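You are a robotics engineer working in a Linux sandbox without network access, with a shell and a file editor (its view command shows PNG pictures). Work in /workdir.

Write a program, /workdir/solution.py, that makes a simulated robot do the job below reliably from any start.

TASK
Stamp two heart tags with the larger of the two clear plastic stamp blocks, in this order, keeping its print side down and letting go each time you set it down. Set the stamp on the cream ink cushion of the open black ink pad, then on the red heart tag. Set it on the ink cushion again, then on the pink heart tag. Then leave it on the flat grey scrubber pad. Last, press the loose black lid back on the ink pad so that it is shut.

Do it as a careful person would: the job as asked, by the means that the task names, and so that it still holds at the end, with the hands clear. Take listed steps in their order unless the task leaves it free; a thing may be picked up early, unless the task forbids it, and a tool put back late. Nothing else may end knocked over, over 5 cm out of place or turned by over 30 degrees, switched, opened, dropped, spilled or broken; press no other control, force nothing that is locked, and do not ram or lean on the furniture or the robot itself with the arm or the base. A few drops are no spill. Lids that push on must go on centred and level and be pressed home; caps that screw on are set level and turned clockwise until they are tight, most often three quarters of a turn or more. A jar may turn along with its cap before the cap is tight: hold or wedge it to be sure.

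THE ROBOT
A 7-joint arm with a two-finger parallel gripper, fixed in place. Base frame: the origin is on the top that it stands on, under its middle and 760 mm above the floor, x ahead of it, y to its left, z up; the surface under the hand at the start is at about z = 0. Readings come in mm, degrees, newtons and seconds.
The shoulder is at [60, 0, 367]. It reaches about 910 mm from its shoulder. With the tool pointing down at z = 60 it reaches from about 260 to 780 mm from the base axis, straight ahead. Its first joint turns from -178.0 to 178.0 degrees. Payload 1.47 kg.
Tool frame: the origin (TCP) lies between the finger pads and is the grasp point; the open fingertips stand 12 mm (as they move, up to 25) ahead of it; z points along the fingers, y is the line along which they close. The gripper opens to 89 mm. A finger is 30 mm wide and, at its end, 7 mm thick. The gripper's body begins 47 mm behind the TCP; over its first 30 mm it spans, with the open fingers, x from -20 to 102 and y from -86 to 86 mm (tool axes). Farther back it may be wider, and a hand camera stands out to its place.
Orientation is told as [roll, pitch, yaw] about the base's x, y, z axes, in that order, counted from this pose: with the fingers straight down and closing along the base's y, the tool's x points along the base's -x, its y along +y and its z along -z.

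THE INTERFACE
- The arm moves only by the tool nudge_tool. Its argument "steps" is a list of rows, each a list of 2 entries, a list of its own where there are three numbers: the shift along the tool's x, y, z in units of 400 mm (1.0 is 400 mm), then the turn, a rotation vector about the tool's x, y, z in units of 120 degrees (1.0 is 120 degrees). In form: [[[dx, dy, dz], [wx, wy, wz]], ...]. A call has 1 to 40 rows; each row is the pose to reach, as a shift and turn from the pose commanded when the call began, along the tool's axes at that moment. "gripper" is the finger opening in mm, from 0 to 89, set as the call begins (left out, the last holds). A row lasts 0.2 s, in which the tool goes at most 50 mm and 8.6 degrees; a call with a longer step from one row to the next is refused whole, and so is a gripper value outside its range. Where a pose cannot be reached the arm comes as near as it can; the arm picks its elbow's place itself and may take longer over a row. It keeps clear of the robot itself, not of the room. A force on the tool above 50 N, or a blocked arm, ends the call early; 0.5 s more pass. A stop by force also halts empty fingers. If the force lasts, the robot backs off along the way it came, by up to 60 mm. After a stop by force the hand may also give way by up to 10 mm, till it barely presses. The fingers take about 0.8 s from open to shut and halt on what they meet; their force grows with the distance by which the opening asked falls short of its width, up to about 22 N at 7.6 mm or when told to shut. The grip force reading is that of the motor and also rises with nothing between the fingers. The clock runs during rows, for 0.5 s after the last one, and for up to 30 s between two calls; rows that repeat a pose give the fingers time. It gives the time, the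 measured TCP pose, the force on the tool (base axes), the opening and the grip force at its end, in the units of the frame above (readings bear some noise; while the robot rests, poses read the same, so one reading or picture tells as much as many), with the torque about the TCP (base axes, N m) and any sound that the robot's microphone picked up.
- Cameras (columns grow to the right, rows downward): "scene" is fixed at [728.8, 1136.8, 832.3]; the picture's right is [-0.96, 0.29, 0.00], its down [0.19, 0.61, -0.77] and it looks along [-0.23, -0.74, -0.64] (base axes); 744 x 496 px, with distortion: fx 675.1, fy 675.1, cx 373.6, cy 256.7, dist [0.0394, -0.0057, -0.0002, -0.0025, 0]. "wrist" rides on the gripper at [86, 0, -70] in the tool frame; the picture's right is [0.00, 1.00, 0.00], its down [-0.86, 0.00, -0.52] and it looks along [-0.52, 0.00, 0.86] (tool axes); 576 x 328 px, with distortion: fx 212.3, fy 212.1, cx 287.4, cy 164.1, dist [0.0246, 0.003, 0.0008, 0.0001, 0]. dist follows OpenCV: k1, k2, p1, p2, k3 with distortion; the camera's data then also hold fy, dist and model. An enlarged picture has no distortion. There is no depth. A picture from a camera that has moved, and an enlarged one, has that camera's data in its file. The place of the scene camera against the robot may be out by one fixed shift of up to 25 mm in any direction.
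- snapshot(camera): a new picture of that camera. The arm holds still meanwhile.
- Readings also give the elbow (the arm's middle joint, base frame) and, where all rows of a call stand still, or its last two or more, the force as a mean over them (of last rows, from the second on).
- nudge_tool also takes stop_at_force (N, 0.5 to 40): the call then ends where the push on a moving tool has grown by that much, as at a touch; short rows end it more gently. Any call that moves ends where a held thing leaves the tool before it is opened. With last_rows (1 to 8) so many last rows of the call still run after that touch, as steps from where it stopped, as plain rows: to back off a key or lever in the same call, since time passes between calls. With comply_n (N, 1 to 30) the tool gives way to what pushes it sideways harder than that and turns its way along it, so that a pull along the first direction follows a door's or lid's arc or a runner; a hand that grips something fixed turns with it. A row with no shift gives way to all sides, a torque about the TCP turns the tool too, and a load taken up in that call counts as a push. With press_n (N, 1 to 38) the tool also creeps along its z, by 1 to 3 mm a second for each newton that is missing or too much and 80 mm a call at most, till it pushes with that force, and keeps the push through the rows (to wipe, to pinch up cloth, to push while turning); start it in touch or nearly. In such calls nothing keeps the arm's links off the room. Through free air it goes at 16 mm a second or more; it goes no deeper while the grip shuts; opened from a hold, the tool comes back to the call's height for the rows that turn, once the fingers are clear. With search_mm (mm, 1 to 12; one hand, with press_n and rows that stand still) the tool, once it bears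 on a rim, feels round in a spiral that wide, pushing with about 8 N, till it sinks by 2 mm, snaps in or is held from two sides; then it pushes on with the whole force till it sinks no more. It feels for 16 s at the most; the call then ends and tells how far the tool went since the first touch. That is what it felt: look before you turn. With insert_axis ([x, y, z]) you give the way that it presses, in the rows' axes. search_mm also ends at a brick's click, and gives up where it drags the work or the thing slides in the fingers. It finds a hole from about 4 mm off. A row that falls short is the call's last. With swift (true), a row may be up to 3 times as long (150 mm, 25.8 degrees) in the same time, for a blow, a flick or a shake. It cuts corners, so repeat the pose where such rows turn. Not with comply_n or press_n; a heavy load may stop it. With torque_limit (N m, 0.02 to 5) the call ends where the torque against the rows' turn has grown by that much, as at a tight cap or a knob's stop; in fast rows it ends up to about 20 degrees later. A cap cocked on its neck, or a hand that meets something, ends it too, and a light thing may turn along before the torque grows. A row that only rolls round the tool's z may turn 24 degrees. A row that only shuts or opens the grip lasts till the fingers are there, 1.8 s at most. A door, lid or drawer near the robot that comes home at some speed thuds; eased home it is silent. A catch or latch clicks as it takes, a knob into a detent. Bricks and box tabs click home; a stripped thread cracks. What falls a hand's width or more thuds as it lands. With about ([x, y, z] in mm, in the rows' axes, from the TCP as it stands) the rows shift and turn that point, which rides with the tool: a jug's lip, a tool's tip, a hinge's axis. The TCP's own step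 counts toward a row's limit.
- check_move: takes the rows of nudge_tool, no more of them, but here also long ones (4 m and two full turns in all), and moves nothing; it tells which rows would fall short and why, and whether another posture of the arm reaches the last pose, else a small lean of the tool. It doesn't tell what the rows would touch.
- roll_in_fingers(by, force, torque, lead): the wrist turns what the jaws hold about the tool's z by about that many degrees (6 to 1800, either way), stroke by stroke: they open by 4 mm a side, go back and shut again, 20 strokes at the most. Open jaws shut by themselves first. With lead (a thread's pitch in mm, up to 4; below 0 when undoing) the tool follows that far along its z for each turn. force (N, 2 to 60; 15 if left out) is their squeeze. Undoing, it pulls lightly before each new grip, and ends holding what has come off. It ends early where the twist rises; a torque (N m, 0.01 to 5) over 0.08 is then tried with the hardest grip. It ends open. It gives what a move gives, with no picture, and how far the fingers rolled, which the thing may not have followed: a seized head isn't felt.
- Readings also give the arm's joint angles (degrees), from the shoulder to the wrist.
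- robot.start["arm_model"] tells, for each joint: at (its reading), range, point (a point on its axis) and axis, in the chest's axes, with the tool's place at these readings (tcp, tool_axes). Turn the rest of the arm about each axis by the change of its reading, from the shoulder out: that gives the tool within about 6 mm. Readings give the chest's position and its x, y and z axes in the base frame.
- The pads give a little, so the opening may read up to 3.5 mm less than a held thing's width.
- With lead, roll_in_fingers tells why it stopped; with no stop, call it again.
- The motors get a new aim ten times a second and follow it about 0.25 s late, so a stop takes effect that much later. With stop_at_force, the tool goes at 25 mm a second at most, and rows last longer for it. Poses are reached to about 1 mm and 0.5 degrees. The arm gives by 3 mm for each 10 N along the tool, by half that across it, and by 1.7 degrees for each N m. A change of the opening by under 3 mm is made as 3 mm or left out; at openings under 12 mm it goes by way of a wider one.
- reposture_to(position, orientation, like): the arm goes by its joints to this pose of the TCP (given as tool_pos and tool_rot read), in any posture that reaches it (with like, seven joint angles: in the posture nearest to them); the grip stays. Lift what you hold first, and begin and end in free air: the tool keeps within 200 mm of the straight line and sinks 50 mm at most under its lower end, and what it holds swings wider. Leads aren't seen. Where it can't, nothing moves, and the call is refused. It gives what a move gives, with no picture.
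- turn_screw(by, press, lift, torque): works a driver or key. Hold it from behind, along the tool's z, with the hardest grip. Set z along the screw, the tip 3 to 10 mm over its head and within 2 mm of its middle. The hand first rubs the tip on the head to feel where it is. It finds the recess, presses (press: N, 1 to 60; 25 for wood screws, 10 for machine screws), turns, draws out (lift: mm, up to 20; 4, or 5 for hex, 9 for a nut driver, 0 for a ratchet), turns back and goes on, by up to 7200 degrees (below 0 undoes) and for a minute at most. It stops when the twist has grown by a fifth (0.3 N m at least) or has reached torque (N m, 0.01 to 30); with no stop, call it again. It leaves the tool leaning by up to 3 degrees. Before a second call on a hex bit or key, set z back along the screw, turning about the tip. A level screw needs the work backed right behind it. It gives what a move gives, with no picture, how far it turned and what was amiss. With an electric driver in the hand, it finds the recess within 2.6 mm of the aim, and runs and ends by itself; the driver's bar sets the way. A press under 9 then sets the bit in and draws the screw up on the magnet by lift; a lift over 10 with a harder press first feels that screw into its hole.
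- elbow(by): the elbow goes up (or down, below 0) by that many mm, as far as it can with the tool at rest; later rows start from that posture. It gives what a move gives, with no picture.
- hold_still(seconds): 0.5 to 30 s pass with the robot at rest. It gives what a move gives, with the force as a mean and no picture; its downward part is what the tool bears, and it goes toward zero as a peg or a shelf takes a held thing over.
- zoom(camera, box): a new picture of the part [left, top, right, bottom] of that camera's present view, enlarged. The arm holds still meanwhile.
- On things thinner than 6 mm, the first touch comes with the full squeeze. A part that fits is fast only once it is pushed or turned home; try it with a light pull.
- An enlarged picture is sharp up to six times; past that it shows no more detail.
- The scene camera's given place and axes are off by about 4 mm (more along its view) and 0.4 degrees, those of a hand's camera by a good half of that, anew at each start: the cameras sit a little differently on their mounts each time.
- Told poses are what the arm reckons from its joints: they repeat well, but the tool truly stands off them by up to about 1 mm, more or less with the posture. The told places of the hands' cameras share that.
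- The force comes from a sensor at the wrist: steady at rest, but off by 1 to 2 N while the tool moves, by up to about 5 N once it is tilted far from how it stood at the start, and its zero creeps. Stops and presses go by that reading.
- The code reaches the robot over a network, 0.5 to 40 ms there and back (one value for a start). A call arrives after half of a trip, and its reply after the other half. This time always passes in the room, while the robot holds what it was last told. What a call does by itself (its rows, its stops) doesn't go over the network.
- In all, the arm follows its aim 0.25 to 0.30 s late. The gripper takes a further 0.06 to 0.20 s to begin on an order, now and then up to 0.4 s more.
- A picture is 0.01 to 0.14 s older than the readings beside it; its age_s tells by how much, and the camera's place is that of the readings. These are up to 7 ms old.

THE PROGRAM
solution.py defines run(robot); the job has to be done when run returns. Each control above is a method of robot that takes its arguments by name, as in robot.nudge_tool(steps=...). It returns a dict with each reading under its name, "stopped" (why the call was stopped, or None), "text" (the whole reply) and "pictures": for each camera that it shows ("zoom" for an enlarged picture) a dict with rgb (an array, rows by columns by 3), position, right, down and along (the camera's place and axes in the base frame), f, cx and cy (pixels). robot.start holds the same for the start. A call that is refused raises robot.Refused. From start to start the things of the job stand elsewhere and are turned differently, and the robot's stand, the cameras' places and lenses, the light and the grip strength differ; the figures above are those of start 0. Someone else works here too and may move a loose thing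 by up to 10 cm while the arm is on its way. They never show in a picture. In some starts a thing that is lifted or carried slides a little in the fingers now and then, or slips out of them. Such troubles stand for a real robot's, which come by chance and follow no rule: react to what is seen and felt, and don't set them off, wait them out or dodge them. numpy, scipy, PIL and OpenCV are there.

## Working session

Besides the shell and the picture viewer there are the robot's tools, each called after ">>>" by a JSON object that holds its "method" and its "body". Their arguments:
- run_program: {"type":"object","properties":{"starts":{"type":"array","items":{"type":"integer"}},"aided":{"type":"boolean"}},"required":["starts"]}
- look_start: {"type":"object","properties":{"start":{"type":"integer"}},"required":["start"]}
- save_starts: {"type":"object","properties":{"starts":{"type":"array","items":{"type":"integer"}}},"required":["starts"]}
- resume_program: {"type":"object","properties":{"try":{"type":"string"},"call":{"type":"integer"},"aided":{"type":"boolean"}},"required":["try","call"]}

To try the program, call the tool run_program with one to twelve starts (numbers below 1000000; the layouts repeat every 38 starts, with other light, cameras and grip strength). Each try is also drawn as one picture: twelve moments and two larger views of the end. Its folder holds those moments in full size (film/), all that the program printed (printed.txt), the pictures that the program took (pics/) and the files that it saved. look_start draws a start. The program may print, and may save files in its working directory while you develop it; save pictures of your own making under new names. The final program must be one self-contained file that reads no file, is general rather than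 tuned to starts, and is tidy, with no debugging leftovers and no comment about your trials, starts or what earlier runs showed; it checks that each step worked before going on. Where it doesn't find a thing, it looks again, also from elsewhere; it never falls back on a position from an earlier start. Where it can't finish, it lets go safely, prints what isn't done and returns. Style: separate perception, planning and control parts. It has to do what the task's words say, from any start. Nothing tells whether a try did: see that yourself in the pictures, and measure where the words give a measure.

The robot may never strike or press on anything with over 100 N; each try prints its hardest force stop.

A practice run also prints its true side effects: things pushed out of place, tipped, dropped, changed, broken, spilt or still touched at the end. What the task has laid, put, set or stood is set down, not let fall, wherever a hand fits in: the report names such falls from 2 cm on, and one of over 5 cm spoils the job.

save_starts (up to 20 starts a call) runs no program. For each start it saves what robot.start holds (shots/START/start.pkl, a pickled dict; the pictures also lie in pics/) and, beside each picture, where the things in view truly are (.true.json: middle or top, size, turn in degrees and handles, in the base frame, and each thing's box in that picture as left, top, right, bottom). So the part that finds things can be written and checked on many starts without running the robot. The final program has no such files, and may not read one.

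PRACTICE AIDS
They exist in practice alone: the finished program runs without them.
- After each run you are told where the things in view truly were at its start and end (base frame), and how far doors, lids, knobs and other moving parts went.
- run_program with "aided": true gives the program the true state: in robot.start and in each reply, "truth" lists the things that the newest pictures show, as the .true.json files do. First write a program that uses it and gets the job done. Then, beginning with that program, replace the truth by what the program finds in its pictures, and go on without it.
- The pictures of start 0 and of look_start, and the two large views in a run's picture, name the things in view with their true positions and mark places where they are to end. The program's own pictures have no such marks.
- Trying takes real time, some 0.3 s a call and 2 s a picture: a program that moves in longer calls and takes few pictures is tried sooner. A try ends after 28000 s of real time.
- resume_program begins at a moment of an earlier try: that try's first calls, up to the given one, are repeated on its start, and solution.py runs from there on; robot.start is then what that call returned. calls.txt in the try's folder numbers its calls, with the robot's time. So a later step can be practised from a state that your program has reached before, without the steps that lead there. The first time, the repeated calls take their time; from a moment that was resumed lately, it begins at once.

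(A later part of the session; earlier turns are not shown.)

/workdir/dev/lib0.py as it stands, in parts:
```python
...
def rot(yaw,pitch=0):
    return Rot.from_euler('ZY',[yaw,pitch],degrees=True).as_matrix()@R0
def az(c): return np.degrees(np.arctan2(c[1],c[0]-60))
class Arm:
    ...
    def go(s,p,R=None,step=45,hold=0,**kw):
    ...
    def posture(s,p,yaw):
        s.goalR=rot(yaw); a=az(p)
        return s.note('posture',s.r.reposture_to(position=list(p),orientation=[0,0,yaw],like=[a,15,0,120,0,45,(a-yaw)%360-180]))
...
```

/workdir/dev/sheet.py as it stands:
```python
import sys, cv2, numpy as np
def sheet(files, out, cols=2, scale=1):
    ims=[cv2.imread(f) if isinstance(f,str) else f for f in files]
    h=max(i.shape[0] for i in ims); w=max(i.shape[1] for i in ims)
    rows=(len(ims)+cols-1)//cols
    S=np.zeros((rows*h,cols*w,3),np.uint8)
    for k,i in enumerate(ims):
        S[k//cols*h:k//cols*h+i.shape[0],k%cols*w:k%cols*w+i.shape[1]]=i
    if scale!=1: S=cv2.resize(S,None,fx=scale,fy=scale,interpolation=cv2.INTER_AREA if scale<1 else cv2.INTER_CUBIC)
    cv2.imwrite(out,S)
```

```bash
cd /workdir; grep -A2 TEST runs/006_start0/printed.txt | grep -v '^--' | sed -E 's/\{.stop_at_force.: 3\}//; s/stopped in row.*//; s/ g 6.*//' | paste - - - | cut -c1-290 | sed 's/watermark ink//; s/ink pad lid/lid/'
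```

```text
TEST 1.5 0 0	go [528.5 503.4  27. ]  -> 67.9 [528.6, 503.5, 29.3] [-0.2, -0.1, -69.2] F [0.0, 0.3, 0.9] [-0.04, -0.01, 0.01]	    [(' pad', [528.0, 504.0, 7.0], -69.0, 0), ('lid', [528.0, 504.0, 13.0], -69.0, 0)]
TEST -1.5 0 0	go [529.5 500.6  27. ]  -> 73.2 [529.8, 500.6, 32.6] [-0.2, -0.1, -69.2] F [0.1, 0.5, 0.9] [-0.03, -0.01, -0.01]	    [(' pad', [528.0, 504.0, 7.0], -69.0, 0), ('lid', [530.0, 501.0, 16.0], -69.0, 0)]
TEST 0 1.5 0	go [530.4 502.5  27. ]  -> 78.3 [530.3, 501.9, 31.8] [-0.3, -0.2, -69.2] F [0.1, 0.3, -0.3] [-0.05, 0.0, 0.0]	    [(' pad', [529.0, 503.0, 7.0], -69.0, 0), ('lid', [530.0, 503.0, 15.0], -69.0, 0)]
TEST 0 -1.5 0	go [527.6 501.5  27. ]  -> 83.7 [527.7, 501.2, 32.5] [-0.2, -0.1, -69.2] F [-0.1, 0.1, 0.9] [0.02, -0.04, -0.01]	    [(' pad', [529.0, 503.0, 7.0], -69.0, 0), ('lid', [527.0, 502.0, 16.0], -69.0, 0)]
TEST 3 0 0	go [527.9 504.8  27. ]  -> 88.6 [527.8, 504.2, 32.0] [-0.2, -0.2, -69.2] F [-0.1, 0.4, 0.7] [-0.09, -0.01, -0.01]	    [(' pad', [529.0, 503.0, 7.0], -69.0, 0), ('lid', [527.0, 505.0, 16.0], -69.0, 0)]
TEST -3 0 0	go [530.1 499.2  27. ]  -> 93.8 [530.1, 499.3, 32.4] [-0.2, -0.1, -69.2] F [0.0, 0.4, 1.0] [0.0, -0.05, 0.0]	    [(' pad', [529.0, 503.0, 7.0], -69.0, 0), ('lid', [530.0, 500.0, 16.0], -69.0, 0)]
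TEST 0 3 0	go [531.8 503.1  27. ]  -> 99.7 [531.9, 502.9, 29.3] [-0.2, -0.1, -69.2] F [0.0, 0.0, 1.0] [-0.01, 0.0, 0.0]	    [(' pad', [531.0, 504.0, 7.0], -69.0, 0), ('lid', [532.0, 503.0, 13.0], -69.0, 0)]
TEST 0 -3 0	go [526.2 500.9  27. ]  -> 104.2 [526.2, 500.9, 36.4] [-0.2, -0.1, -69.2] F [0.1, 0.0, 0.8] [-0.01, 0.0, 0.0]	    [(' pad', [532.0, 504.0, 7.0], -69.0, 0), ('lid', [526.0, 501.0, 20.0], -69.0, 0)]
TEST 0 0 2	go [529. 502.  27.]  -> 109.5 [528.7, 502.2, 32.2] [0.1, 0.1, -67.4] F [-0.4, 0.3, 0.8] [-0.02, -0.04, 0.01]	    [(' pad', [532.0, 504.0, 7.0], -69.0, 0), ('lid', [529.0, 503.0, 16.0], -67.0, 0)]
TEST 0 0 -2	go [529. 502.  27.]  -> 114.3 [529.3, 501.5, 32.7] [-0.2, -0.2, -71.1] F [0.0, 0.2, 0.8] [-0.02, 0.0, 0.01]	    [(' pad', [531.0, 504.0, 7.0], -69.0, 0), ('lid', [529.0, 502.0, 16.0], -71.0, 0)]
TEST 0 0 4	go [529. 502.  27.]  -> 118.6 [529.0, 501.7, 36.5] [-0.2, -0.2, -65.4] F [0.2, 0.2, 0.6] [-0.03, 0.02, 0.01]	    [(' pad', [531.0, 505.0, 7.0], -70.0, 0), ('lid', [529.0, 502.0, 20.0], -65.0, 0)]
TEST 0 0 -4	go [529. 502.  27.]  -> 123.2 [529.2, 502.5, 36.1] [-0.2, -0.3, -73.3] F [-0.4, 0.0, 0.9] [-0.02, -0.04, -0.01]	    [(' pad', [532.0, 505.0, 7.0], -69.0, 0), ('lid', [529.0, 503.0, 20.0], -73.0, 1)]
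```

```bash
cd /workdir; cat dev/lib0.py > solution.py; cat >> solution.py <<'E'
def run(robot):
    import io,contextlib
    with contextlib.redirect_stdout(io.StringIO()): data=collect(robot)
    pickle.dump(data,open('data.pkl','wb'))
def collect(robot):
    a=Arm(robot); data=[]
    known={}
    def learn(r):
        for t in r['truth']:
            n=t['name']
            if n=='heart tag':
                n={-114:'red',-135:'pink'}.get(int(t['yaw']),'other')
            known[n]=t
    learn(robot.start)
    def snap(tag):
        r=robot.snapshot(camera='wrist'); learn(r); a.last=r
        data.append(dict(tag=tag,pic=r['pictures']['wrist'],pose=(a.m,a.mR),truth=dict(known),grip=89))
    def zoom(tag,n,half):
        try: p=a.zoom('wrist',np.array(known[n]['centre'])+[0,0,5],half)
        except robot.Refused as e: return
        data.append(dict(tag=tag,name=n,pic=p,pose=(a.m,a.mR),truth=dict(known),grip=89))
    a.posture([450,200,280],-150)
    for k,(rs,azi) in enumerate([(520,5),(640,25),(560,50),(380,45)]):
        R=rot(azi-180,25); c=np.array([60+rs*np.cos(np.radians(azi)),rs*np.sin(np.radians(azi)),420])
        a.go(c-R@[86,0,-70],R,hold=2); snap('survey')
        if k==0:
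            for n in ['large clear stamp','red','pink']: zoom('far',n,60)
        if k==2:
            for n in ['watermark ink pad','stamp scrubber']: zoom('far',n,85)
    for n,rels in [('ink pad lid',[-240,-120]),('large clear stamp',[-180,-100]),('watermark ink pad',[-180,-130]),('stamp scrubber',[-180])]:
        for rel in rels:
            c=np.array(known[n]['centre']); R=rot(az(c)+rel,10 if 'water' in n else 0)
            p=c-R[:,0]*30; p[2]=130 if n!='large clear stamp' else 100
            a.go(p,R,hold=3); zoom('near',n,75 if 'scr' in n else 55)
    return data
E
```

```text
(no output)
```

>>> {"method": "run_program", "body": {"starts": [1,3,5,8,12,16,17,24,30,11,21,27], "aided": true}}

```text
start 1: the program ran to its end; ended at 36 s after 35 calls; force stops 0; side effects: none; picture: runs/007_start1/film.png
truly, at the start (base frame, mm): large clear stamp middle [403.0, 112.0, 10.0], turned -131.0 degrees; watermark ink pad middle [445.0, 442.0, 7.0], turned 56.0 degrees; heart tag middle [607.0, -33.0, 3.0], turned -114.0 degrees; heart tag middle [467.0, 183.0, 3.0], turned -135.0 degrees; stamp scrubber middle [323.0, 326.0, 7.0], turned -60.0 degrees; ink pad lid middle [219.0, 106.0, 6.0], turned -135.0 degrees
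truly, at the end (base frame, mm): large clear stamp middle [403.0, 112.0, 10.0], turned -131.0 degrees; watermark ink pad middle [445.0, 442.0, 7.0], turned 56.0 degrees; heart tag middle [607.0, -33.0, 3.0], turned -114.0 degrees; heart tag middle [467.0, 183.0, 3.0], turned -135.0 degrees; stamp scrubber middle [323.0, 326.0, 7.0], turned -60.0 degrees; ink pad lid middle [219.0, 106.0, 6.0], turned -135.0 degrees; powder box lid middle [635.0, 167.0, 55.0], turned -108.0 degrees; left powder box latch middle [664.0, 255.0, 51.0], turned to -0.0 degrees (shut 0.0, open 100.0); embossing powder box middle [635.0, 167.0, 29.0], turned -108.0 degrees; heat tool switch middle [425.0, -39.0, 32.0], turned to -0.0 degrees (shut 0.0, open -22.0); right powder box latch middle [606.0, 79.0, 51.0], turned to -0.0 degrees (shut 0.0, open 100.0); heat tool middle [433.0, -79.0, 32.0], turned -35.0 degrees; craft mat middle [566.0, 0.0, 2.0], turned -135.0 degrees; anti-static powder brush middle [679.0, 491.0, 15.0], turned -135.0 degrees; brush cap middle [702.0, 442.0, 11.0], turned -136.0 degrees
truly, parts that move: right powder box latch turns from 0 (shut) to 100 (open) degrees: -0 at the start, -0 to -0 on the way, -0 at the end; left powder box latch turns from 0 (shut) to 100 (open) degrees: -0 at the start, -0 to -0 on the way, -0 at the end; heat tool switch turns from 0 (shut) to -22 (open) degrees: -0 at the start, -0 to -0 on the way, -0 at the end; wire stand turns from 0 (shut) to 62 (open) degrees: -0 at the start, -0 to -0 on the way, -0 at the end; tweezer arm turns from 0 (shut) to 4 (open) degrees: -0 at the start, -0 to -0 on the way, -0 at the end

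start 3: the program ran to its end; ended at 35 s after 35 calls; force stops 0; side effects: none; picture: runs/007_start3/film.png
truly, at the start (base frame, mm): large clear stamp middle [631.0, 84.0, 10.0], turned -126.0 degrees; watermark ink pad middle [588.0, 478.0, 7.0], turned 42.0 degrees; heart tag middle [678.0, 38.0, 3.0], turned -114.0 degrees; heart tag middle [538.0, 253.0, 3.0], turned -135.0 degrees; stamp scrubber middle [401.0, 342.0, 7.0], turned 75.0 degrees; heat tool middle [504.0, -8.0, 32.0], turned -35.0 degrees; heat tool switch middle [496.0, 32.0, 32.0], turned to -0.0 degrees (shut 0.0, open -22.0); wire stand middle [557.0, -46.0, 13.0], turned to -0.0 degrees (shut 0.0, open 62.0); cross-lock tweezers middle [471.0, -104.0, 10.0], turned -51.0 degrees; tweezer arm middle [454.0, -96.0, 8.0], turned to -0.0 degrees (shut 0.0, open 4.0); craft mat middle [636.0, 71.0, 2.0], turned -135.0 degrees; right powder box latch middle [676.0, 150.0, 51.0], turned to -0.0 degrees (shut 0.0, open 100.0); gift tag middle [608.0, -205.0, 3.0], turned -143.0 degrees; heart tag middle [729.0, -93.0, 3.0], turned -126.0 degrees; gift tag middle [559.0, -233.0, 3.0], turned -129.0 degrees; heat tool cord middle [364.0, -227.0, 8.0]
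truly, at the end (base frame, mm): watermark ink pad middle [588.0, 478.0, 7.0], turned 42.0 degrees; heart tag middle [538.0, 253.0, 3.0], turned -135.0 degrees; stamp scrubber middle [401.0, 342.0, 7.0], turned 75.0 degrees; ink pad lid middle [290.0, 177.0, 6.0], turned -135.0 degrees; heat tool switch middle [496.0, 32.0, 32.0], turned to -0.0 degrees (shut 0.0, open -22.0); powder box lid middle [706.0, 238.0, 55.0], turned -108.0 degrees; embossing powder box middle [706.0, 238.0, 29.0], turned -108.0 degrees; heat tool middle [504.0, -8.0, 32.0], turned -35.0 degrees; left powder box latch middle [735.0, 326.0, 51.0], turned to -0.0 degrees (shut 0.0, open 100.0); craft mat middle [636.0, 71.0, 2.0], turned -135.0 degrees; wire stand middle [557.0, -46.0, 13.0], turned to -0.0 degrees (shut 0.0, open 62.0); cross-lock tweezers middle [471.0, -104.0, 10.0], turned -51.0 degrees; tweezer arm middle [454.0, -96.0, 8.0], turned to -0.0 degrees (shut 0.0, open 4.0)
truly, parts that move: heat tool switch turns from 0 (shut) to -22 (open) degrees: -0 at the start, -0 to -0 on the way, -0 at the end; wire stand turns from 0 (shut) to 62 (open) degrees: -0 at the start, -0 to -0 on the way, -0 at the end; tweezer arm turns from 0 (shut) to 4 (open) degrees: -0 at the start, -0 to -0 on the way, -0 at the end; right powder box latch turns from 0 (shut) to 100 (open) degrees: -0 at the start, -0 to -0 on the way, -0 at the end; left powder box latch turns from 0 (shut) to 100 (open) degrees: -0 at the start, -0 to -0 on the way, -0 at the end

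start 5: the program ran to its end; ended at 34 s after 35 calls; force stops 0; side effects: none; picture: runs/007_start5/film.png
truly, at the start (base frame, mm): large clear stamp middle [524.0, 103.0, 10.0], turned 44.0 degrees; watermark ink pad middle [610.0, 468.0, 7.0], turned -11.0 degrees; heart tag middle [643.0, 2.0, 3.0], turned -114.0 degrees; heart tag middle [502.0, 218.0, 3.0], turned -135.0 degrees; stamp scrubber middle [286.0, 362.0, 7.0], turned 92.0 degrees; right powder box latch middle [641.0, 115.0, 51.0], turned to -0.0 degrees (shut 0.0, open 100.0); heat tool switch middle [460.0, -3.0, 32.0], turned to -0.0 degrees (shut 0.0, open -22.0); powder box lid middle [670.0, 203.0, 55.0], turned -108.0 degrees; craft mat middle [601.0, 35.0, 2.0], turned -135.0 degrees; heat tool middle [468.0, -43.0, 32.0], turned -35.0 degrees; embossing powder box middle [670.0, 203.0, 29.0], turned -108.0 degrees; wire stand middle [522.0, -81.0, 13.0], turned to -0.0 degrees (shut 0.0, open 62.0); left powder box latch middle [699.0, 291.0, 51.0], turned to -0.0 degrees (shut 0.0, open 100.0); cross-lock tweezers middle [436.0, -140.0, 10.0], turned -51.0 degrees; tweezer arm middle [419.0, -132.0, 8.0], turned to -0.0 degrees (shut 0.0, open 4.0); ink pad lid middle [255.0, 141.0, 6.0], turned -135.0 degrees
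truly, at the end (base frame, mm): large clear stamp middle [524.0, 103.0, 10.0], turned 44.0 degrees; watermark ink pad middle [610.0, 468.0, 7.0], turned -11.0 degrees; heart tag middle [643.0, 2.0, 3.0], turned -114.0 degrees; heart tag middle [502.0, 218.0, 3.0], turned -135.0 degrees; stamp scrubber middle [286.0, 362.0, 7.0], turned 92.0 degrees; ink pad lid middle [255.0, 141.0, 6.0], turned -135.0 degrees; heat tool switch middle [460.0, -3.0, 32.0], turned to -0.0 degrees (shut 0.0, open -22.0); powder box lid middle [670.0, 203.0, 55.0], turned -108.0 degrees; heat tool middle [468.0, -43.0, 32.0], turned -35.0 degrees; embossing powder box middle [670.0, 203.0, 29.0], turned -108.0 degrees; left powder box latch middle [699.0, 291.0, 51.0], turned to -0.0 degrees (shut 0.0, open 100.0)
truly, parts that move: right powder box latch turns from 0 (shut) to 100 (open) degrees: -0 at the start, -0 to -0 on the way, -0 at the end; heat tool switch turns from 0 (shut) to -22 (open) degrees: -0 at the start, -0 to -0 on the way, -0 at the end; wire stand turns from 0 (shut) to 62 (open) degrees: -0 at the start, -0 to -0 on the way, -0 at the end; left powder box latch turns from 0 (shut) to 100 (open) degrees: -0 at the start, -0 to -0 on the way, -0 at the end; tweezer arm turns from 0 (shut) to 4 (open) degrees: -0 at the start, -0 to -0 on the way, -0 at the end

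start 8: the program ran to its end; ended at 35 s after 35 calls; force stops 0; side effects: none; picture: runs/007_start8/film.png
truly, at the start (base frame, mm): large clear stamp middle [587.0, 93.0, 10.0], turned -131.0 degrees; watermark ink pad middle [633.0, 475.0, 7.0], turned 90.0 degrees; heart tag middle [678.0, 38.0, 3.0], turned -114.0 degrees; heart tag middle [538.0, 254.0, 3.0], turned -135.0 degrees; stamp scrubber middle [428.0, 451.0, 7.0], turned -25.0 degrees; cross-lock tweezers middle [471.0, -104.0, 10.0], turned -51.0 degrees; tweezer arm middle [454.0, -96.0, 8.0], turned to -0.0 degrees (shut 0.0, open 4.0); wire stand middle [557.0, -46.0, 13.0], turned to -0.0 degrees (shut 0.0, open 62.0); heat tool middle [504.0, -8.0, 32.0], turned -35.0 degrees; gift tag middle [559.0, -233.0, 3.0], turned -129.0 degrees; gift tag middle [608.0, -205.0, 3.0], turned -143.0 degrees; heat tool switch middle [496.0, 32.0, 32.0], turned to -0.0 degrees (shut 0.0, open -22.0); heat tool cord middle [364.0, -227.0, 8.0]; joy stamp middle [693.0, -269.0, 12.0], turned -130.0 degrees; heart tag middle [729.0, -93.0, 3.0], turned -126.0 degrees; washi tape roll middle [640.0, -336.0, 8.0], turned -88.0 degrees
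truly, at the end (base frame, mm): large clear stamp middle [587.0, 93.0, 10.0], turned -131.0 degrees; watermark ink pad middle [633.0, 475.0, 7.0], turned 90.0 degrees; heart tag middle [678.0, 38.0, 3.0], turned -114.0 degrees; heart tag middle [538.0, 254.0, 3.0], turned -135.0 degrees; stamp scrubber middle [428.0, 451.0, 7.0], turned -25.0 degrees; ink pad lid middle [290.0, 177.0, 6.0], turned -135.0 degrees; left powder box latch middle [735.0, 326.0, 51.0], turned to -0.0 degrees (shut 0.0, open 100.0); powder box lid middle [706.0, 238.0, 55.0], turned -108.0 degrees; embossing powder box middle [706.0, 238.0, 29.0], turned -108.0 degrees; anti-static powder brush middle [750.0, 562.0, 15.0], turned -135.0 degrees; brush cap middle [773.0, 513.0, 11.0], turned -136.0 degrees; right powder box latch middle [676.0, 150.0, 51.0], turned to -0.0 degrees (shut 0.0, open 100.0); heat tool switch middle [496.0, 32.0, 32.0], turned to -0.0 degrees (shut 0.0, open -22.0); teaspoon middle [806.0, 382.0, 7.0], turned -43.0 degrees; craft mat middle [636.0, 71.0, 2.0], turned -135.0 degrees; heat tool middle [504.0, -8.0, 32.0], turned -35.0 degrees
truly, parts that move: tweezer arm turns from 0 (shut) to 4 (open) degrees: -0 at the start, -0 to -0 on the way, -0 at the end; wire stand turns from 0 (shut) to 62 (open) degrees: -0 at the start, -0 to -0 on the way, -0 at the end; heat tool switch turns from 0 (shut) to -22 (open) degrees: -0 at the start, -0 to -0 on the way, -0 at the end; right powder box latch turns from 0 (shut) to 100 (open) degrees: -0 at the start, -0 to -0 on the way, -0 at the end; left powder box latch turns from 0 (shut) to 100 (open) degrees: -0 at the start, -0 to -0 on the way, -0 at the end

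start 12: the program ran to its end; ended at 33 s after 35 calls; force stops 0; side effects: none; picture: runs/007_start12/film.png
truly, at the start (base frame, mm): large clear stamp middle [511.0, 194.0, 10.0], turned -30.0 degrees; watermark ink pad middle [448.0, 316.0, 7.0], turned -170.0 degrees; heart tag middle [678.0, 38.0, 3.0], turned -114.0 degrees; heart tag middle [538.0, 253.0, 3.0], turned -135.0 degrees; stamp scrubber middle [424.0, 492.0, 7.0], turned -149.0 degrees; heat tool middle [504.0, -8.0, 32.0], turned -35.0 degrees; heat tool switch middle [496.0, 32.0, 32.0], turned to -0.0 degrees (shut 0.0, open -22.0); wire stand middle [557.0, -46.0, 13.0], turned to -0.0 degrees (shut 0.0, open 62.0); cross-lock tweezers middle [471.0, -104.0, 10.0], turned -51.0 degrees; tweezer arm middle [454.0, -96.0, 8.0], turned to -0.0 degrees (shut 0.0, open 4.0); craft mat middle [636.0, 71.0, 2.0], turned -135.0 degrees; right powder box latch middle [676.0, 150.0, 51.0], turned to -0.0 degrees (shut 0.0, open 100.0); gift tag middle [608.0, -205.0, 3.0], turned -143.0 degrees; heart tag middle [729.0, -93.0, 3.0], turned -126.0 degrees; gift tag middle [559.0, -233.0, 3.0], turned -129.0 degrees; powder box lid middle [706.0, 238.0, 55.0], turned -108.0 degrees
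truly, at the end (base frame, mm): large clear stamp middle [511.0, 194.0, 10.0], turned -30.0 degrees; watermark ink pad middle [448.0, 316.0, 7.0], turned -170.0 degrees; heart tag middle [678.0, 38.0, 3.0], turned -114.0 degrees; heart tag middle [538.0, 253.0, 3.0], turned -135.0 degrees; stamp scrubber middle [424.0, 492.0, 7.0], turned -149.0 degrees; ink pad lid middle [290.0, 177.0, 6.0], turned -135.0 degrees; left powder box latch middle [735.0, 326.0, 51.0], turned to -0.0 degrees (shut 0.0, open 100.0); anti-static powder brush middle [750.0, 562.0, 15.0], turned -135.0 degrees; powder box lid middle [706.0, 238.0, 55.0], turned -108.0 degrees; embossing powder box middle [706.0, 238.0, 29.0], turned -108.0 degrees; right powder box latch middle [676.0, 150.0, 51.0], turned to -0.0 degrees (shut 0.0, open 100.0); teaspoon middle [806.0, 382.0, 7.0], turned -43.0 degrees
truly, parts that move: heat tool switch turns from 0 (shut) to -22 (open) degrees: -0 at the start, -0 to -0 on the way, -0 at the end; wire stand turns from 0 (shut) to 62 (open) degrees: -0 at the start, -0 to -0 on the way, -0 at the end; tweezer arm turns from 0 (shut) to 4 (open) degrees: -0 at the start, -0 to -0 on the way, -0 at the end; right powder box latch turns from 0 (shut) to 100 (open) degrees: -0 at the start, -0 to -0 on the way, -0 at the end; left powder box latch turns from 0 (shut) to 100 (open) degrees: -0 at the start, -0 to -0 on the way, -0 at the end

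start 16: the program ran to its end; ended at 35 s after 35 calls; force stops 0; side effects: none; picture: runs/007_start16/film.png
truly, at the start (base frame, mm): large clear stamp middle [518.0, 95.0, 10.0], turned 23.0 degrees; watermark ink pad middle [407.0, 350.0, 7.0], turned -110.0 degrees; heart tag middle [643.0, 2.0, 3.0], turned -114.0 degrees; heart tag middle [502.0, 218.0, 3.0], turned -135.0 degrees; stamp scrubber middle [185.0, 243.0, 7.0], turned -160.0 degrees; gift tag middle [523.0, -269.0, 3.0], turned -129.0 degrees; cross-lock tweezers middle [436.0, -140.0, 10.0], turned -51.0 degrees; gift tag middle [573.0, -240.0, 3.0], turned -143.0 degrees; tweezer arm middle [419.0, -132.0, 8.0], turned to -0.0 degrees (shut 0.0, open 4.0); wire stand middle [522.0, -81.0, 13.0], turned to -0.0 degrees (shut 0.0, open 62.0); heat tool middle [468.0, -43.0, 32.0], turned -35.0 degrees; heat tool switch middle [460.0, -3.0, 32.0], turned to -0.0 degrees (shut 0.0, open -22.0); heat tool cord middle [328.0, -263.0, 8.0]; joy stamp middle [658.0, -304.0, 12.0], turned -130.0 degrees; washi tape roll middle [605.0, -371.0, 8.0], turned -88.0 degrees; heart tag middle [693.0, -128.0, 3.0], turned -126.0 degrees
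truly, at the end (base frame, mm): large clear stamp middle [518.0, 95.0, 10.0], turned 23.0 degrees; watermark ink pad middle [407.0, 350.0, 7.0], turned -110.0 degrees; heart tag middle [643.0, 2.0, 3.0], turned -114.0 degrees; heart tag middle [502.0, 218.0, 3.0], turned -135.0 degrees; stamp scrubber middle [185.0, 243.0, 7.0], turned -160.0 degrees; ink pad lid middle [255.0, 141.0, 6.0], turned -135.0 degrees; heat tool switch middle [460.0, -3.0, 32.0], turned to -0.0 degrees (shut 0.0, open -22.0); heat tool middle [468.0, -43.0, 32.0], turned -35.0 degrees; cross-lock tweezers middle [436.0, -140.0, 10.0], turned -51.0 degrees; tweezer arm middle [419.0, -132.0, 8.0], turned to -0.0 degrees (shut 0.0, open 4.0)
truly, parts that move: tweezer arm turns from 0 (shut) to 4 (open) degrees: -0 at the start, -0 to -0 on the way, -0 at the end; wire stand turns from 0 (shut) to 62 (open) degrees: -0 at the start, -0 to -0 on the way, -0 at the end; heat tool switch turns from 0 (shut) to -22 (open) degrees: -0 at the start, -0 to -0 on the way, -0 at the end; right powder box latch turns from 0 (shut) to 100 (open) degrees: -0 at the start, -0 to -0 on the way, -0 at the end; left powder box latch turns from 0 (shut) to 100 (open) degrees: -0 at the start, -0 to -0 on the way, -0 at the end

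start 17: the program ran to its end; ended at 34 s after 35 calls; force stops 0; side effects: none; picture: runs/007_start17/film.png
truly, at the start (base frame, mm): large clear stamp middle [481.0, 197.0, 10.0], turned -123.0 degrees; watermark ink pad middle [647.0, 472.0, 7.0], turned -125.0 degrees; heart tag middle [678.0, 38.0, 3.0], turned -114.0 degrees; heart tag middle [538.0, 253.0, 3.0], turned -135.0 degrees; stamp scrubber middle [466.0, 496.0, 7.0], turned 46.0 degrees; heat tool switch middle [496.0, 32.0, 32.0], turned to -0.0 degrees (shut 0.0, open -22.0); heat tool middle [504.0, -8.0, 32.0], turned -35.0 degrees; right powder box latch middle [676.0, 150.0, 51.0], turned to -0.0 degrees (shut 0.0, open 100.0); craft mat middle [636.0, 71.0, 2.0], turned -135.0 degrees; wire stand middle [557.0, -46.0, 13.0], turned to -0.0 degrees (shut 0.0, open 62.0); powder box lid middle [706.0, 238.0, 55.0], turned -108.0 degrees; cross-lock tweezers middle [471.0, -104.0, 10.0], turned -51.0 degrees; tweezer arm middle [454.0, -96.0, 8.0], turned to -0.0 degrees (shut 0.0, open 4.0); embossing powder box middle [706.0, 238.0, 29.0], turned -108.0 degrees; ink pad lid middle [290.0, 177.0, 6.0], turned -135.0 degrees; left powder box latch middle [735.0, 326.0, 51.0], turned to -0.0 degrees (shut 0.0, open 100.0)
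truly, at the end (base frame, mm): large clear stamp middle [481.0, 197.0, 10.0], turned -123.0 degrees; watermark ink pad middle [647.0, 472.0, 7.0], turned -125.0 degrees; heart tag middle [678.0, 38.0, 3.0], turned -114.0 degrees; heart tag middle [538.0, 253.0, 3.0], turned -135.0 degrees; stamp scrubber middle [466.0, 496.0, 7.0], turned 46.0 degrees; left powder box latch middle [735.0, 326.0, 51.0], turned to -0.0 degrees (shut 0.0, open 100.0); ink pad lid middle [290.0, 177.0, 6.0], turned -135.0 degrees; powder box lid middle [706.0, 238.0, 55.0], turned -108.0 degrees; embossing powder box middle [706.0, 238.0, 29.0], turned -108.0 degrees; right powder box latch middle [676.0, 150.0, 51.0], turned to -0.0 degrees (shut 0.0, open 100.0); teaspoon middle [806.0, 382.0, 7.0], turned -43.0 degrees; powder tray middle [873.0, 428.0, 10.0], turned -49.0 degrees
truly, parts that move: heat tool switch turns from 0 (shut) to -22 (open) degrees: -0 at the start, -0 to -0 on the way, -0 at the end; right powder box latch turns from 0 (shut) to 100 (open) degrees: -0 at the start, -0 to -0 on the way, -0 at the end; wire stand turns from 0 (shut) to 62 (open) degrees: -0 at the start, -0 to -0 on the way, -0 at the end; tweezer arm turns from 0 (shut) to 4 (open) degrees: -0 at the start, -0 to -0 on the way, -0 at the end; left powder box latch turns from 0 (shut) to 100 (open) degrees: -0 at the start, -0 to -0 on the way, -0 at the end

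start 24: the program ran to its end; ended at 35 s after 35 calls; force stops 0; side effects: none; picture: runs/007_start24/film.png
truly, at the start (base frame, mm): large clear stamp middle [590.0, 49.0, 10.0], turned -137.0 degrees; watermark ink pad middle [341.0, 457.0, 7.0], turned 30.0 degrees; heart tag middle [678.0, 38.0, 3.0], turned -114.0 degrees; heart tag middle [538.0, 254.0, 3.0], turned -135.0 degrees; stamp scrubber middle [549.0, 451.0, 7.0], turned 99.0 degrees; ink pad lid middle [290.0, 177.0, 6.0], turned -135.0 degrees; heat tool switch middle [496.0, 32.0, 32.0], turned to -0.0 degrees (shut 0.0, open -22.0); heat tool middle [504.0, -8.0, 32.0], turned -35.0 degrees; right powder box latch middle [676.0, 150.0, 51.0], turned to -0.0 degrees (shut 0.0, open 100.0); craft mat middle [636.0, 71.0, 2.0], turned -135.0 degrees; wire stand middle [557.0, -46.0, 13.0], turned to -0.0 degrees (shut 0.0, open 62.0); cross-lock tweezers middle [471.0, -104.0, 10.0], turned -51.0 degrees; tweezer arm middle [454.0, -96.0, 8.0], turned to -0.0 degrees (shut 0.0, open 4.0); powder box lid middle [706.0, 238.0, 55.0], turned -108.0 degrees; embossing powder box middle [706.0, 238.0, 29.0], turned -108.0 degrees; left powder box latch middle [735.0, 326.0, 51.0], turned to -0.0 degrees (shut 0.0, open 100.0)
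truly, at the end (base frame, mm): large clear stamp middle [590.0, 49.0, 10.0], turned -137.0 degrees; watermark ink pad middle [341.0, 457.0, 7.0], turned 30.0 degrees; heart tag middle [678.0, 38.0, 3.0], turned -114.0 degrees; heart tag middle [538.0, 254.0, 3.0], turned -135.0 degrees; stamp scrubber middle [549.0, 451.0, 7.0], turned 99.0 degrees; left powder box latch middle [735.0, 326.0, 51.0], turned to -0.0 degrees (shut 0.0, open 100.0); powder box lid middle [706.0, 238.0, 55.0], turned -108.0 degrees; embossing powder box middle [706.0, 238.0, 29.0], turned -108.0 degrees; anti-static powder brush middle [750.0, 562.0, 15.0], turned -135.0 degrees; brush cap middle [773.0, 513.0, 11.0], turned -136.0 degrees; teaspoon middle [806.0, 382.0, 7.0], turned -43.0 degrees; right powder box latch middle [676.0, 150.0, 51.0], turned to -0.0 degrees (shut 0.0, open 100.0); ink pad lid middle [290.0, 177.0, 6.0], turned -135.0 degrees; powder tray middle [873.0, 428.0, 10.0], turned -49.0 degrees; craft mat middle [636.0, 71.0, 2.0], turned -135.0 degrees; heat tool switch middle [496.0, 32.0, 32.0], turned to -0.0 degrees (shut 0.0, open -22.0)
truly, parts that move: heat tool switch turns from 0 (shut) to -22 (open) degrees: -0 at the start, -0 to -0 on the way, -0 at the end; right powder box latch turns from 0 (shut) to 100 (open) degrees: -0 at the start, -0 to -0 on the way, -0 at the end; wire stand turns from 0 (shut) to 62 (open) degrees: -0 at the start, -0 to -0 on the way, -0 at the end; tweezer arm turns from 0 (shut) to 4 (open) degrees: -0 at the start, -0 to -0 on the way, -0 at the end; left powder box latch turns from 0 (shut) to 100 (open) degrees: -0 at the start, -0 to -0 on the way, -0 at the end

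start 30: the program ran to its end; ended at 34 s after 35 calls; force stops 0; side effects: none; picture: runs/007_start30/film.png
truly, at the start (base frame, mm): large clear stamp middle [549.0, 130.0, 10.0], turned 23.0 degrees; watermark ink pad middle [563.0, 543.0, 7.0], turned -8.0 degrees; heart tag middle [678.0, 38.0, 3.0], turned -114.0 degrees; heart tag middle [538.0, 254.0, 3.0], turned -135.0 degrees; stamp scrubber middle [401.0, 415.0, 7.0], turned -85.0 degrees; ink pad lid middle [290.0, 177.0, 6.0], turned -135.0 degrees
truly, at the end (base frame, mm): large clear stamp middle [549.0, 130.0, 10.0], turned 23.0 degrees; watermark ink pad middle [563.0, 543.0, 7.0], turned -8.0 degrees; heart tag middle [678.0, 38.0, 3.0], turned -114.0 degrees; heart tag middle [538.0, 254.0, 3.0], turned -135.0 degrees; stamp scrubber middle [401.0, 415.0, 7.0], turned -85.0 degrees; ink pad lid middle [290.0, 177.0, 6.0], turned -135.0 degrees; powder box lid middle [706.0, 238.0, 55.0], turned -108.0 degrees; left powder box latch middle [735.0, 326.0, 51.0], turned to -0.0 degrees (shut 0.0, open 100.0); embossing powder box middle [706.0, 238.0, 29.0], turned -108.0 degrees; right powder box latch middle [676.0, 150.0, 51.0], turned to -0.0 degrees (shut 0.0, open 100.0); heat tool switch middle [496.0, 32.0, 32.0], turned to -0.0 degrees (shut 0.0, open -22.0); anti-static powder brush middle [750.0, 562.0, 15.0], turned -135.0 degrees; heat tool middle [504.0, -8.0, 32.0], turned -35.0 degrees; brush cap middle [773.0, 513.0, 11.0], turned -136.0 degrees; craft mat middle [636.0, 71.0, 2.0], turned -135.0 degrees
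truly, parts that move: heat tool switch turns from 0 (shut) to -22 (open) degrees: -0 at the start, -0 to -0 on the way, -0 at the end; right powder box latch turns from 0 (shut) to 100 (open) degrees: -0 at the start, -0 to -0 on the way, -0 at the end; wire stand turns from 0 (shut) to 62 (open) degrees: -0 at the start, -0 to -0 on the way, -0 at the end; left powder box latch turns from 0 (shut) to 100 (open) degrees: -0 at the start, -0 to -0 on the way, -0 at the end; tweezer arm turns from 0 (shut) to 4 (open) degrees: -0 at the start, -0 to -0 on the way, -0 at the end

start 11: the program ran to its end; ended at 35 s after 35 calls; force stops 0; side effects: none; picture: runs/007_start11/film.png
truly, at the start (base frame, mm): large clear stamp middle [500.0, 74.0, 10.0], turned 142.0 degrees; watermark ink pad middle [295.0, 417.0, 7.0], turned -134.0 degrees; heart tag middle [643.0, 2.0, 3.0], turned -114.0 degrees; heart tag middle [502.0, 218.0, 3.0], turned -135.0 degrees; stamp scrubber middle [438.0, 314.0, 7.0], turned 69.0 degrees; powder box lid middle [670.0, 203.0, 55.0], turned -108.0 degrees; right powder box latch middle [641.0, 115.0, 51.0], turned to -0.0 degrees (shut 0.0, open 100.0); left powder box latch middle [699.0, 291.0, 51.0], turned to -0.0 degrees (shut 0.0, open 100.0); embossing powder box middle [670.0, 203.0, 29.0], turned -108.0 degrees; heat tool switch middle [460.0, -3.0, 32.0], turned to -0.0 degrees (shut 0.0, open -22.0); craft mat middle [601.0, 35.0, 2.0], turned -135.0 degrees; ink pad lid middle [255.0, 141.0, 6.0], turned -135.0 degrees; heat tool middle [468.0, -43.0, 32.0], turned -35.0 degrees; wire stand middle [522.0, -81.0, 13.0], turned to -0.0 degrees (shut 0.0, open 62.0); teaspoon middle [771.0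, 347.0, 7.0], turned -43.0 degrees; brush cap middle [737.0, 477.0, 11.0], turned -136.0 degrees
truly, at the end (base frame, mm): large clear stamp middle [500.0, 74.0, 10.0], turned 142.0 degrees; watermark ink pad middle [295.0, 417.0, 7.0], turned -134.0 degrees; heart tag middle [643.0, 2.0, 3.0], turned -114.0 degrees; heart tag middle [502.0, 218.0, 3.0], turned -135.0 degrees; stamp scrubber middle [438.0, 314.0, 7.0], turned 69.0 degrees; ink pad lid middle [255.0, 141.0, 6.0], turned -135.0 degrees; powder box lid middle [670.0, 203.0, 55.0], turned -108.0 degrees; embossing powder box middle [670.0, 203.0, 29.0], turned -108.0 degrees; left powder box latch middle [699.0, 291.0, 51.0], turned to -0.0 degrees (shut 0.0, open 100.0); heat tool switch middle [460.0, -3.0, 32.0], turned to -0.0 degrees (shut 0.0, open -22.0); craft mat middle [601.0, 35.0, 2.0], turned -135.0 degrees; heat tool middle [468.0, -43.0, 32.0], turned -35.0 degrees; brush cap middle [737.0, 477.0, 11.0], turned -136.0 degrees; teaspoon middle [771.0, 347.0, 7.0], turned -43.0 degrees; anti-static powder brush middle [715.0, 527.0, 15.0], turned -135.0 degrees; wire stand middle [522.0, -81.0, 13.0], turned to -0.0 degrees (shut 0.0, open 62.0)
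truly, parts that move: right powder box latch turns from 0 (shut) to 100 (open) degrees: -0 at the start, -0 to -0 on the way, -0 at the end; left powder box latch turns from 0 (shut) to 100 (open) degrees: -0 at the start, -0 to -0 on the way, -0 at the end; heat tool switch turns from 0 (shut) to -22 (open) degrees: -0 at the start, -0 to -0 on the way, -0 at the end; wire stand turns from 0 (shut) to 62 (open) degrees: -0 at the start, -0 to -0 on the way, -0 at the end; tweezer arm turns from 0 (shut) to 4 (open) degrees: -0 at the start, -0 to -0 on the way, -0 at the end

start 21: the program ran to its end; ended at 34 s after 35 calls; force stops 0; side effects: none; picture: runs/007_start21/film.png
truly, at the start (base frame, mm): large clear stamp middle [593.0, 93.0, 10.0], turned 9.0 degrees; watermark ink pad middle [384.0, 368.0, 7.0], turned 93.0 degrees; heart tag middle [678.0, 38.0, 3.0], turned -114.0 degrees; heart tag middle [538.0, 254.0, 3.0], turned -135.0 degrees; stamp scrubber middle [481.0, 525.0, 7.0], turned 60.0 degrees; ink pad lid middle [290.0, 177.0, 6.0], turned -135.0 degrees; heat tool switch middle [496.0, 32.0, 32.0], turned to -0.0 degrees (shut 0.0, open -22.0); heat tool middle [504.0, -8.0, 32.0], turned -35.0 degrees; right powder box latch middle [676.0, 150.0, 51.0], turned to -0.0 degrees (shut 0.0, open 100.0); powder box lid middle [706.0, 238.0, 55.0], turned -108.0 degrees
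truly, at the end (base frame, mm): large clear stamp middle [593.0, 93.0, 10.0], turned 9.0 degrees; watermark ink pad middle [384.0, 368.0, 7.0], turned 93.0 degrees; heart tag middle [678.0, 38.0, 3.0], turned -114.0 degrees; heart tag middle [538.0, 254.0, 3.0], turned -135.0 degrees; stamp scrubber middle [481.0, 525.0, 7.0], turned 60.0 degrees; anti-static powder brush middle [750.0, 562.0, 15.0], turned -135.0 degrees; brush cap middle [773.0, 513.0, 11.0], turned -136.0 degrees; left powder box latch middle [735.0, 326.0, 51.0], turned to -0.0 degrees (shut 0.0, open 100.0); powder box lid middle [706.0, 238.0, 55.0], turned -108.0 degrees; embossing powder box middle [706.0, 238.0, 29.0], turned -108.0 degrees; ink pad lid middle [290.0, 177.0, 6.0], turned -135.0 degrees; teaspoon middle [806.0, 382.0, 7.0], turned -43.0 degrees; right powder box latch middle [676.0, 150.0, 51.0], turned to -0.0 degrees (shut 0.0, open 100.0); powder tray middle [873.0, 428.0, 10.0], turned -49.0 degrees
truly, parts that move: heat tool switch turns from 0 (shut) to -22 (open) degrees: -0 at the start, -0 to -0 on the way, -0 at the end; right powder box latch turns from 0 (shut) to 100 (open) degrees: -0 at the start, -0 to -0 on the way, -0 at the end; wire stand turns from 0 (shut) to 62 (open) degrees: -0 at the start, -0 to -0 on the way, -0 at the end; left powder box latch turns from 0 (shut) to 100 (open) degrees: -0 at the start, -0 to -0 on the way, -0 at the end; tweezer arm turns from 0 (shut) to 4 (open) degrees: -0 at the start, -0 to -0 on the way, -0 at the end

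start 27: the program ran to its end; ended at 33 s after 35 calls; force stops 0; side effects: none; picture: runs/007_start27/film.png
truly, at the start (base frame, mm): large clear stamp middle [619.0, 78.0, 10.0], turned 112.0 degrees; watermark ink pad middle [565.0, 524.0, 7.0], turned -151.0 degrees; heart tag middle [678.0, 38.0, 3.0], turned -114.0 degrees; heart tag middle [538.0, 253.0, 3.0], turned -135.0 degrees; stamp scrubber middle [358.0, 413.0, 7.0], turned 141.0 degrees; ink pad lid middle [290.0, 177.0, 6.0], turned -135.0 degrees
truly, at the end (base frame, mm): large clear stamp middle [619.0, 78.0, 10.0], turned 112.0 degrees; watermark ink pad middle [565.0, 524.0, 7.0], turned -151.0 degrees; heart tag middle [678.0, 38.0, 3.0], turned -114.0 degrees; heart tag middle [538.0, 253.0, 3.0], turned -135.0 degrees; stamp scrubber middle [358.0, 413.0, 7.0], turned 141.0 degrees; ink pad lid middle [290.0, 177.0, 6.0], turned -135.0 degrees; heat tool switch middle [496.0, 32.0, 32.0], turned to -0.0 degrees (shut 0.0, open -22.0); powder box lid middle [706.0, 238.0, 55.0], turned -108.0 degrees; left powder box latch middle [735.0, 326.0, 51.0], turned to -0.0 degrees (shut 0.0, open 100.0); embossing powder box middle [706.0, 238.0, 29.0], turned -108.0 degrees; right powder box latch middle [676.0, 150.0, 51.0], turned to -0.0 degrees (shut 0.0, open 100.0); heat tool middle [504.0, -8.0, 32.0], turned -35.0 degrees
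truly, parts that move: heat tool switch turns from 0 (shut) to -22 (open) degrees: -0 at the start, -0 to -0 on the way, -0 at the end; right powder box latch turns from 0 (shut) to 100 (open) degrees: -0 at the start, -0 to -0 on the way, -0 at the end; wire stand turns from 0 (shut) to 62 (open) degrees: -0 at the start, -0 to -0 on the way, -0 at the end; left powder box latch turns from 0 (shut) to 100 (open) degrees: -0 at the start, -0 to -0 on the way, -0 at the end; tweezer arm turns from 0 (shut) to 4 (open) degrees: -0 at the start, -0 to -0 on the way, -0 at the end
```

```bash
cd /workdir; ls runs/007_start1
python3 -c "
import sys,glob,pickle; sys.path.insert(0,'dev')
from sheet import *
ims=[]
for s in [1,8,16,24]:
    d=pickle.load(open(f'runs/007_start{s}/data.pkl','rb'))
    ims+=[x['pic']['rgb'][...,::-1] for x in d if x['tag']=='survey'][:3]
sheet(ims,'dev/a.png',3,0.9)
ims=[]
for f in sorted(glob.glob('runs/007_*/data.pkl')):
    d=pickle.load(open(f,'rb'))
    ims+=[x['pic']['rgb'][:,120:450,::-1] for x in d if x['tag']=='far' and 'stamp' in x['name'] and 'scr' not in x['name']]
sheet(ims,'dev/b.png',4)
"
```

```text
calls.txt
data.pkl
film
film.png
pics
printed.txt
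solution.py
```

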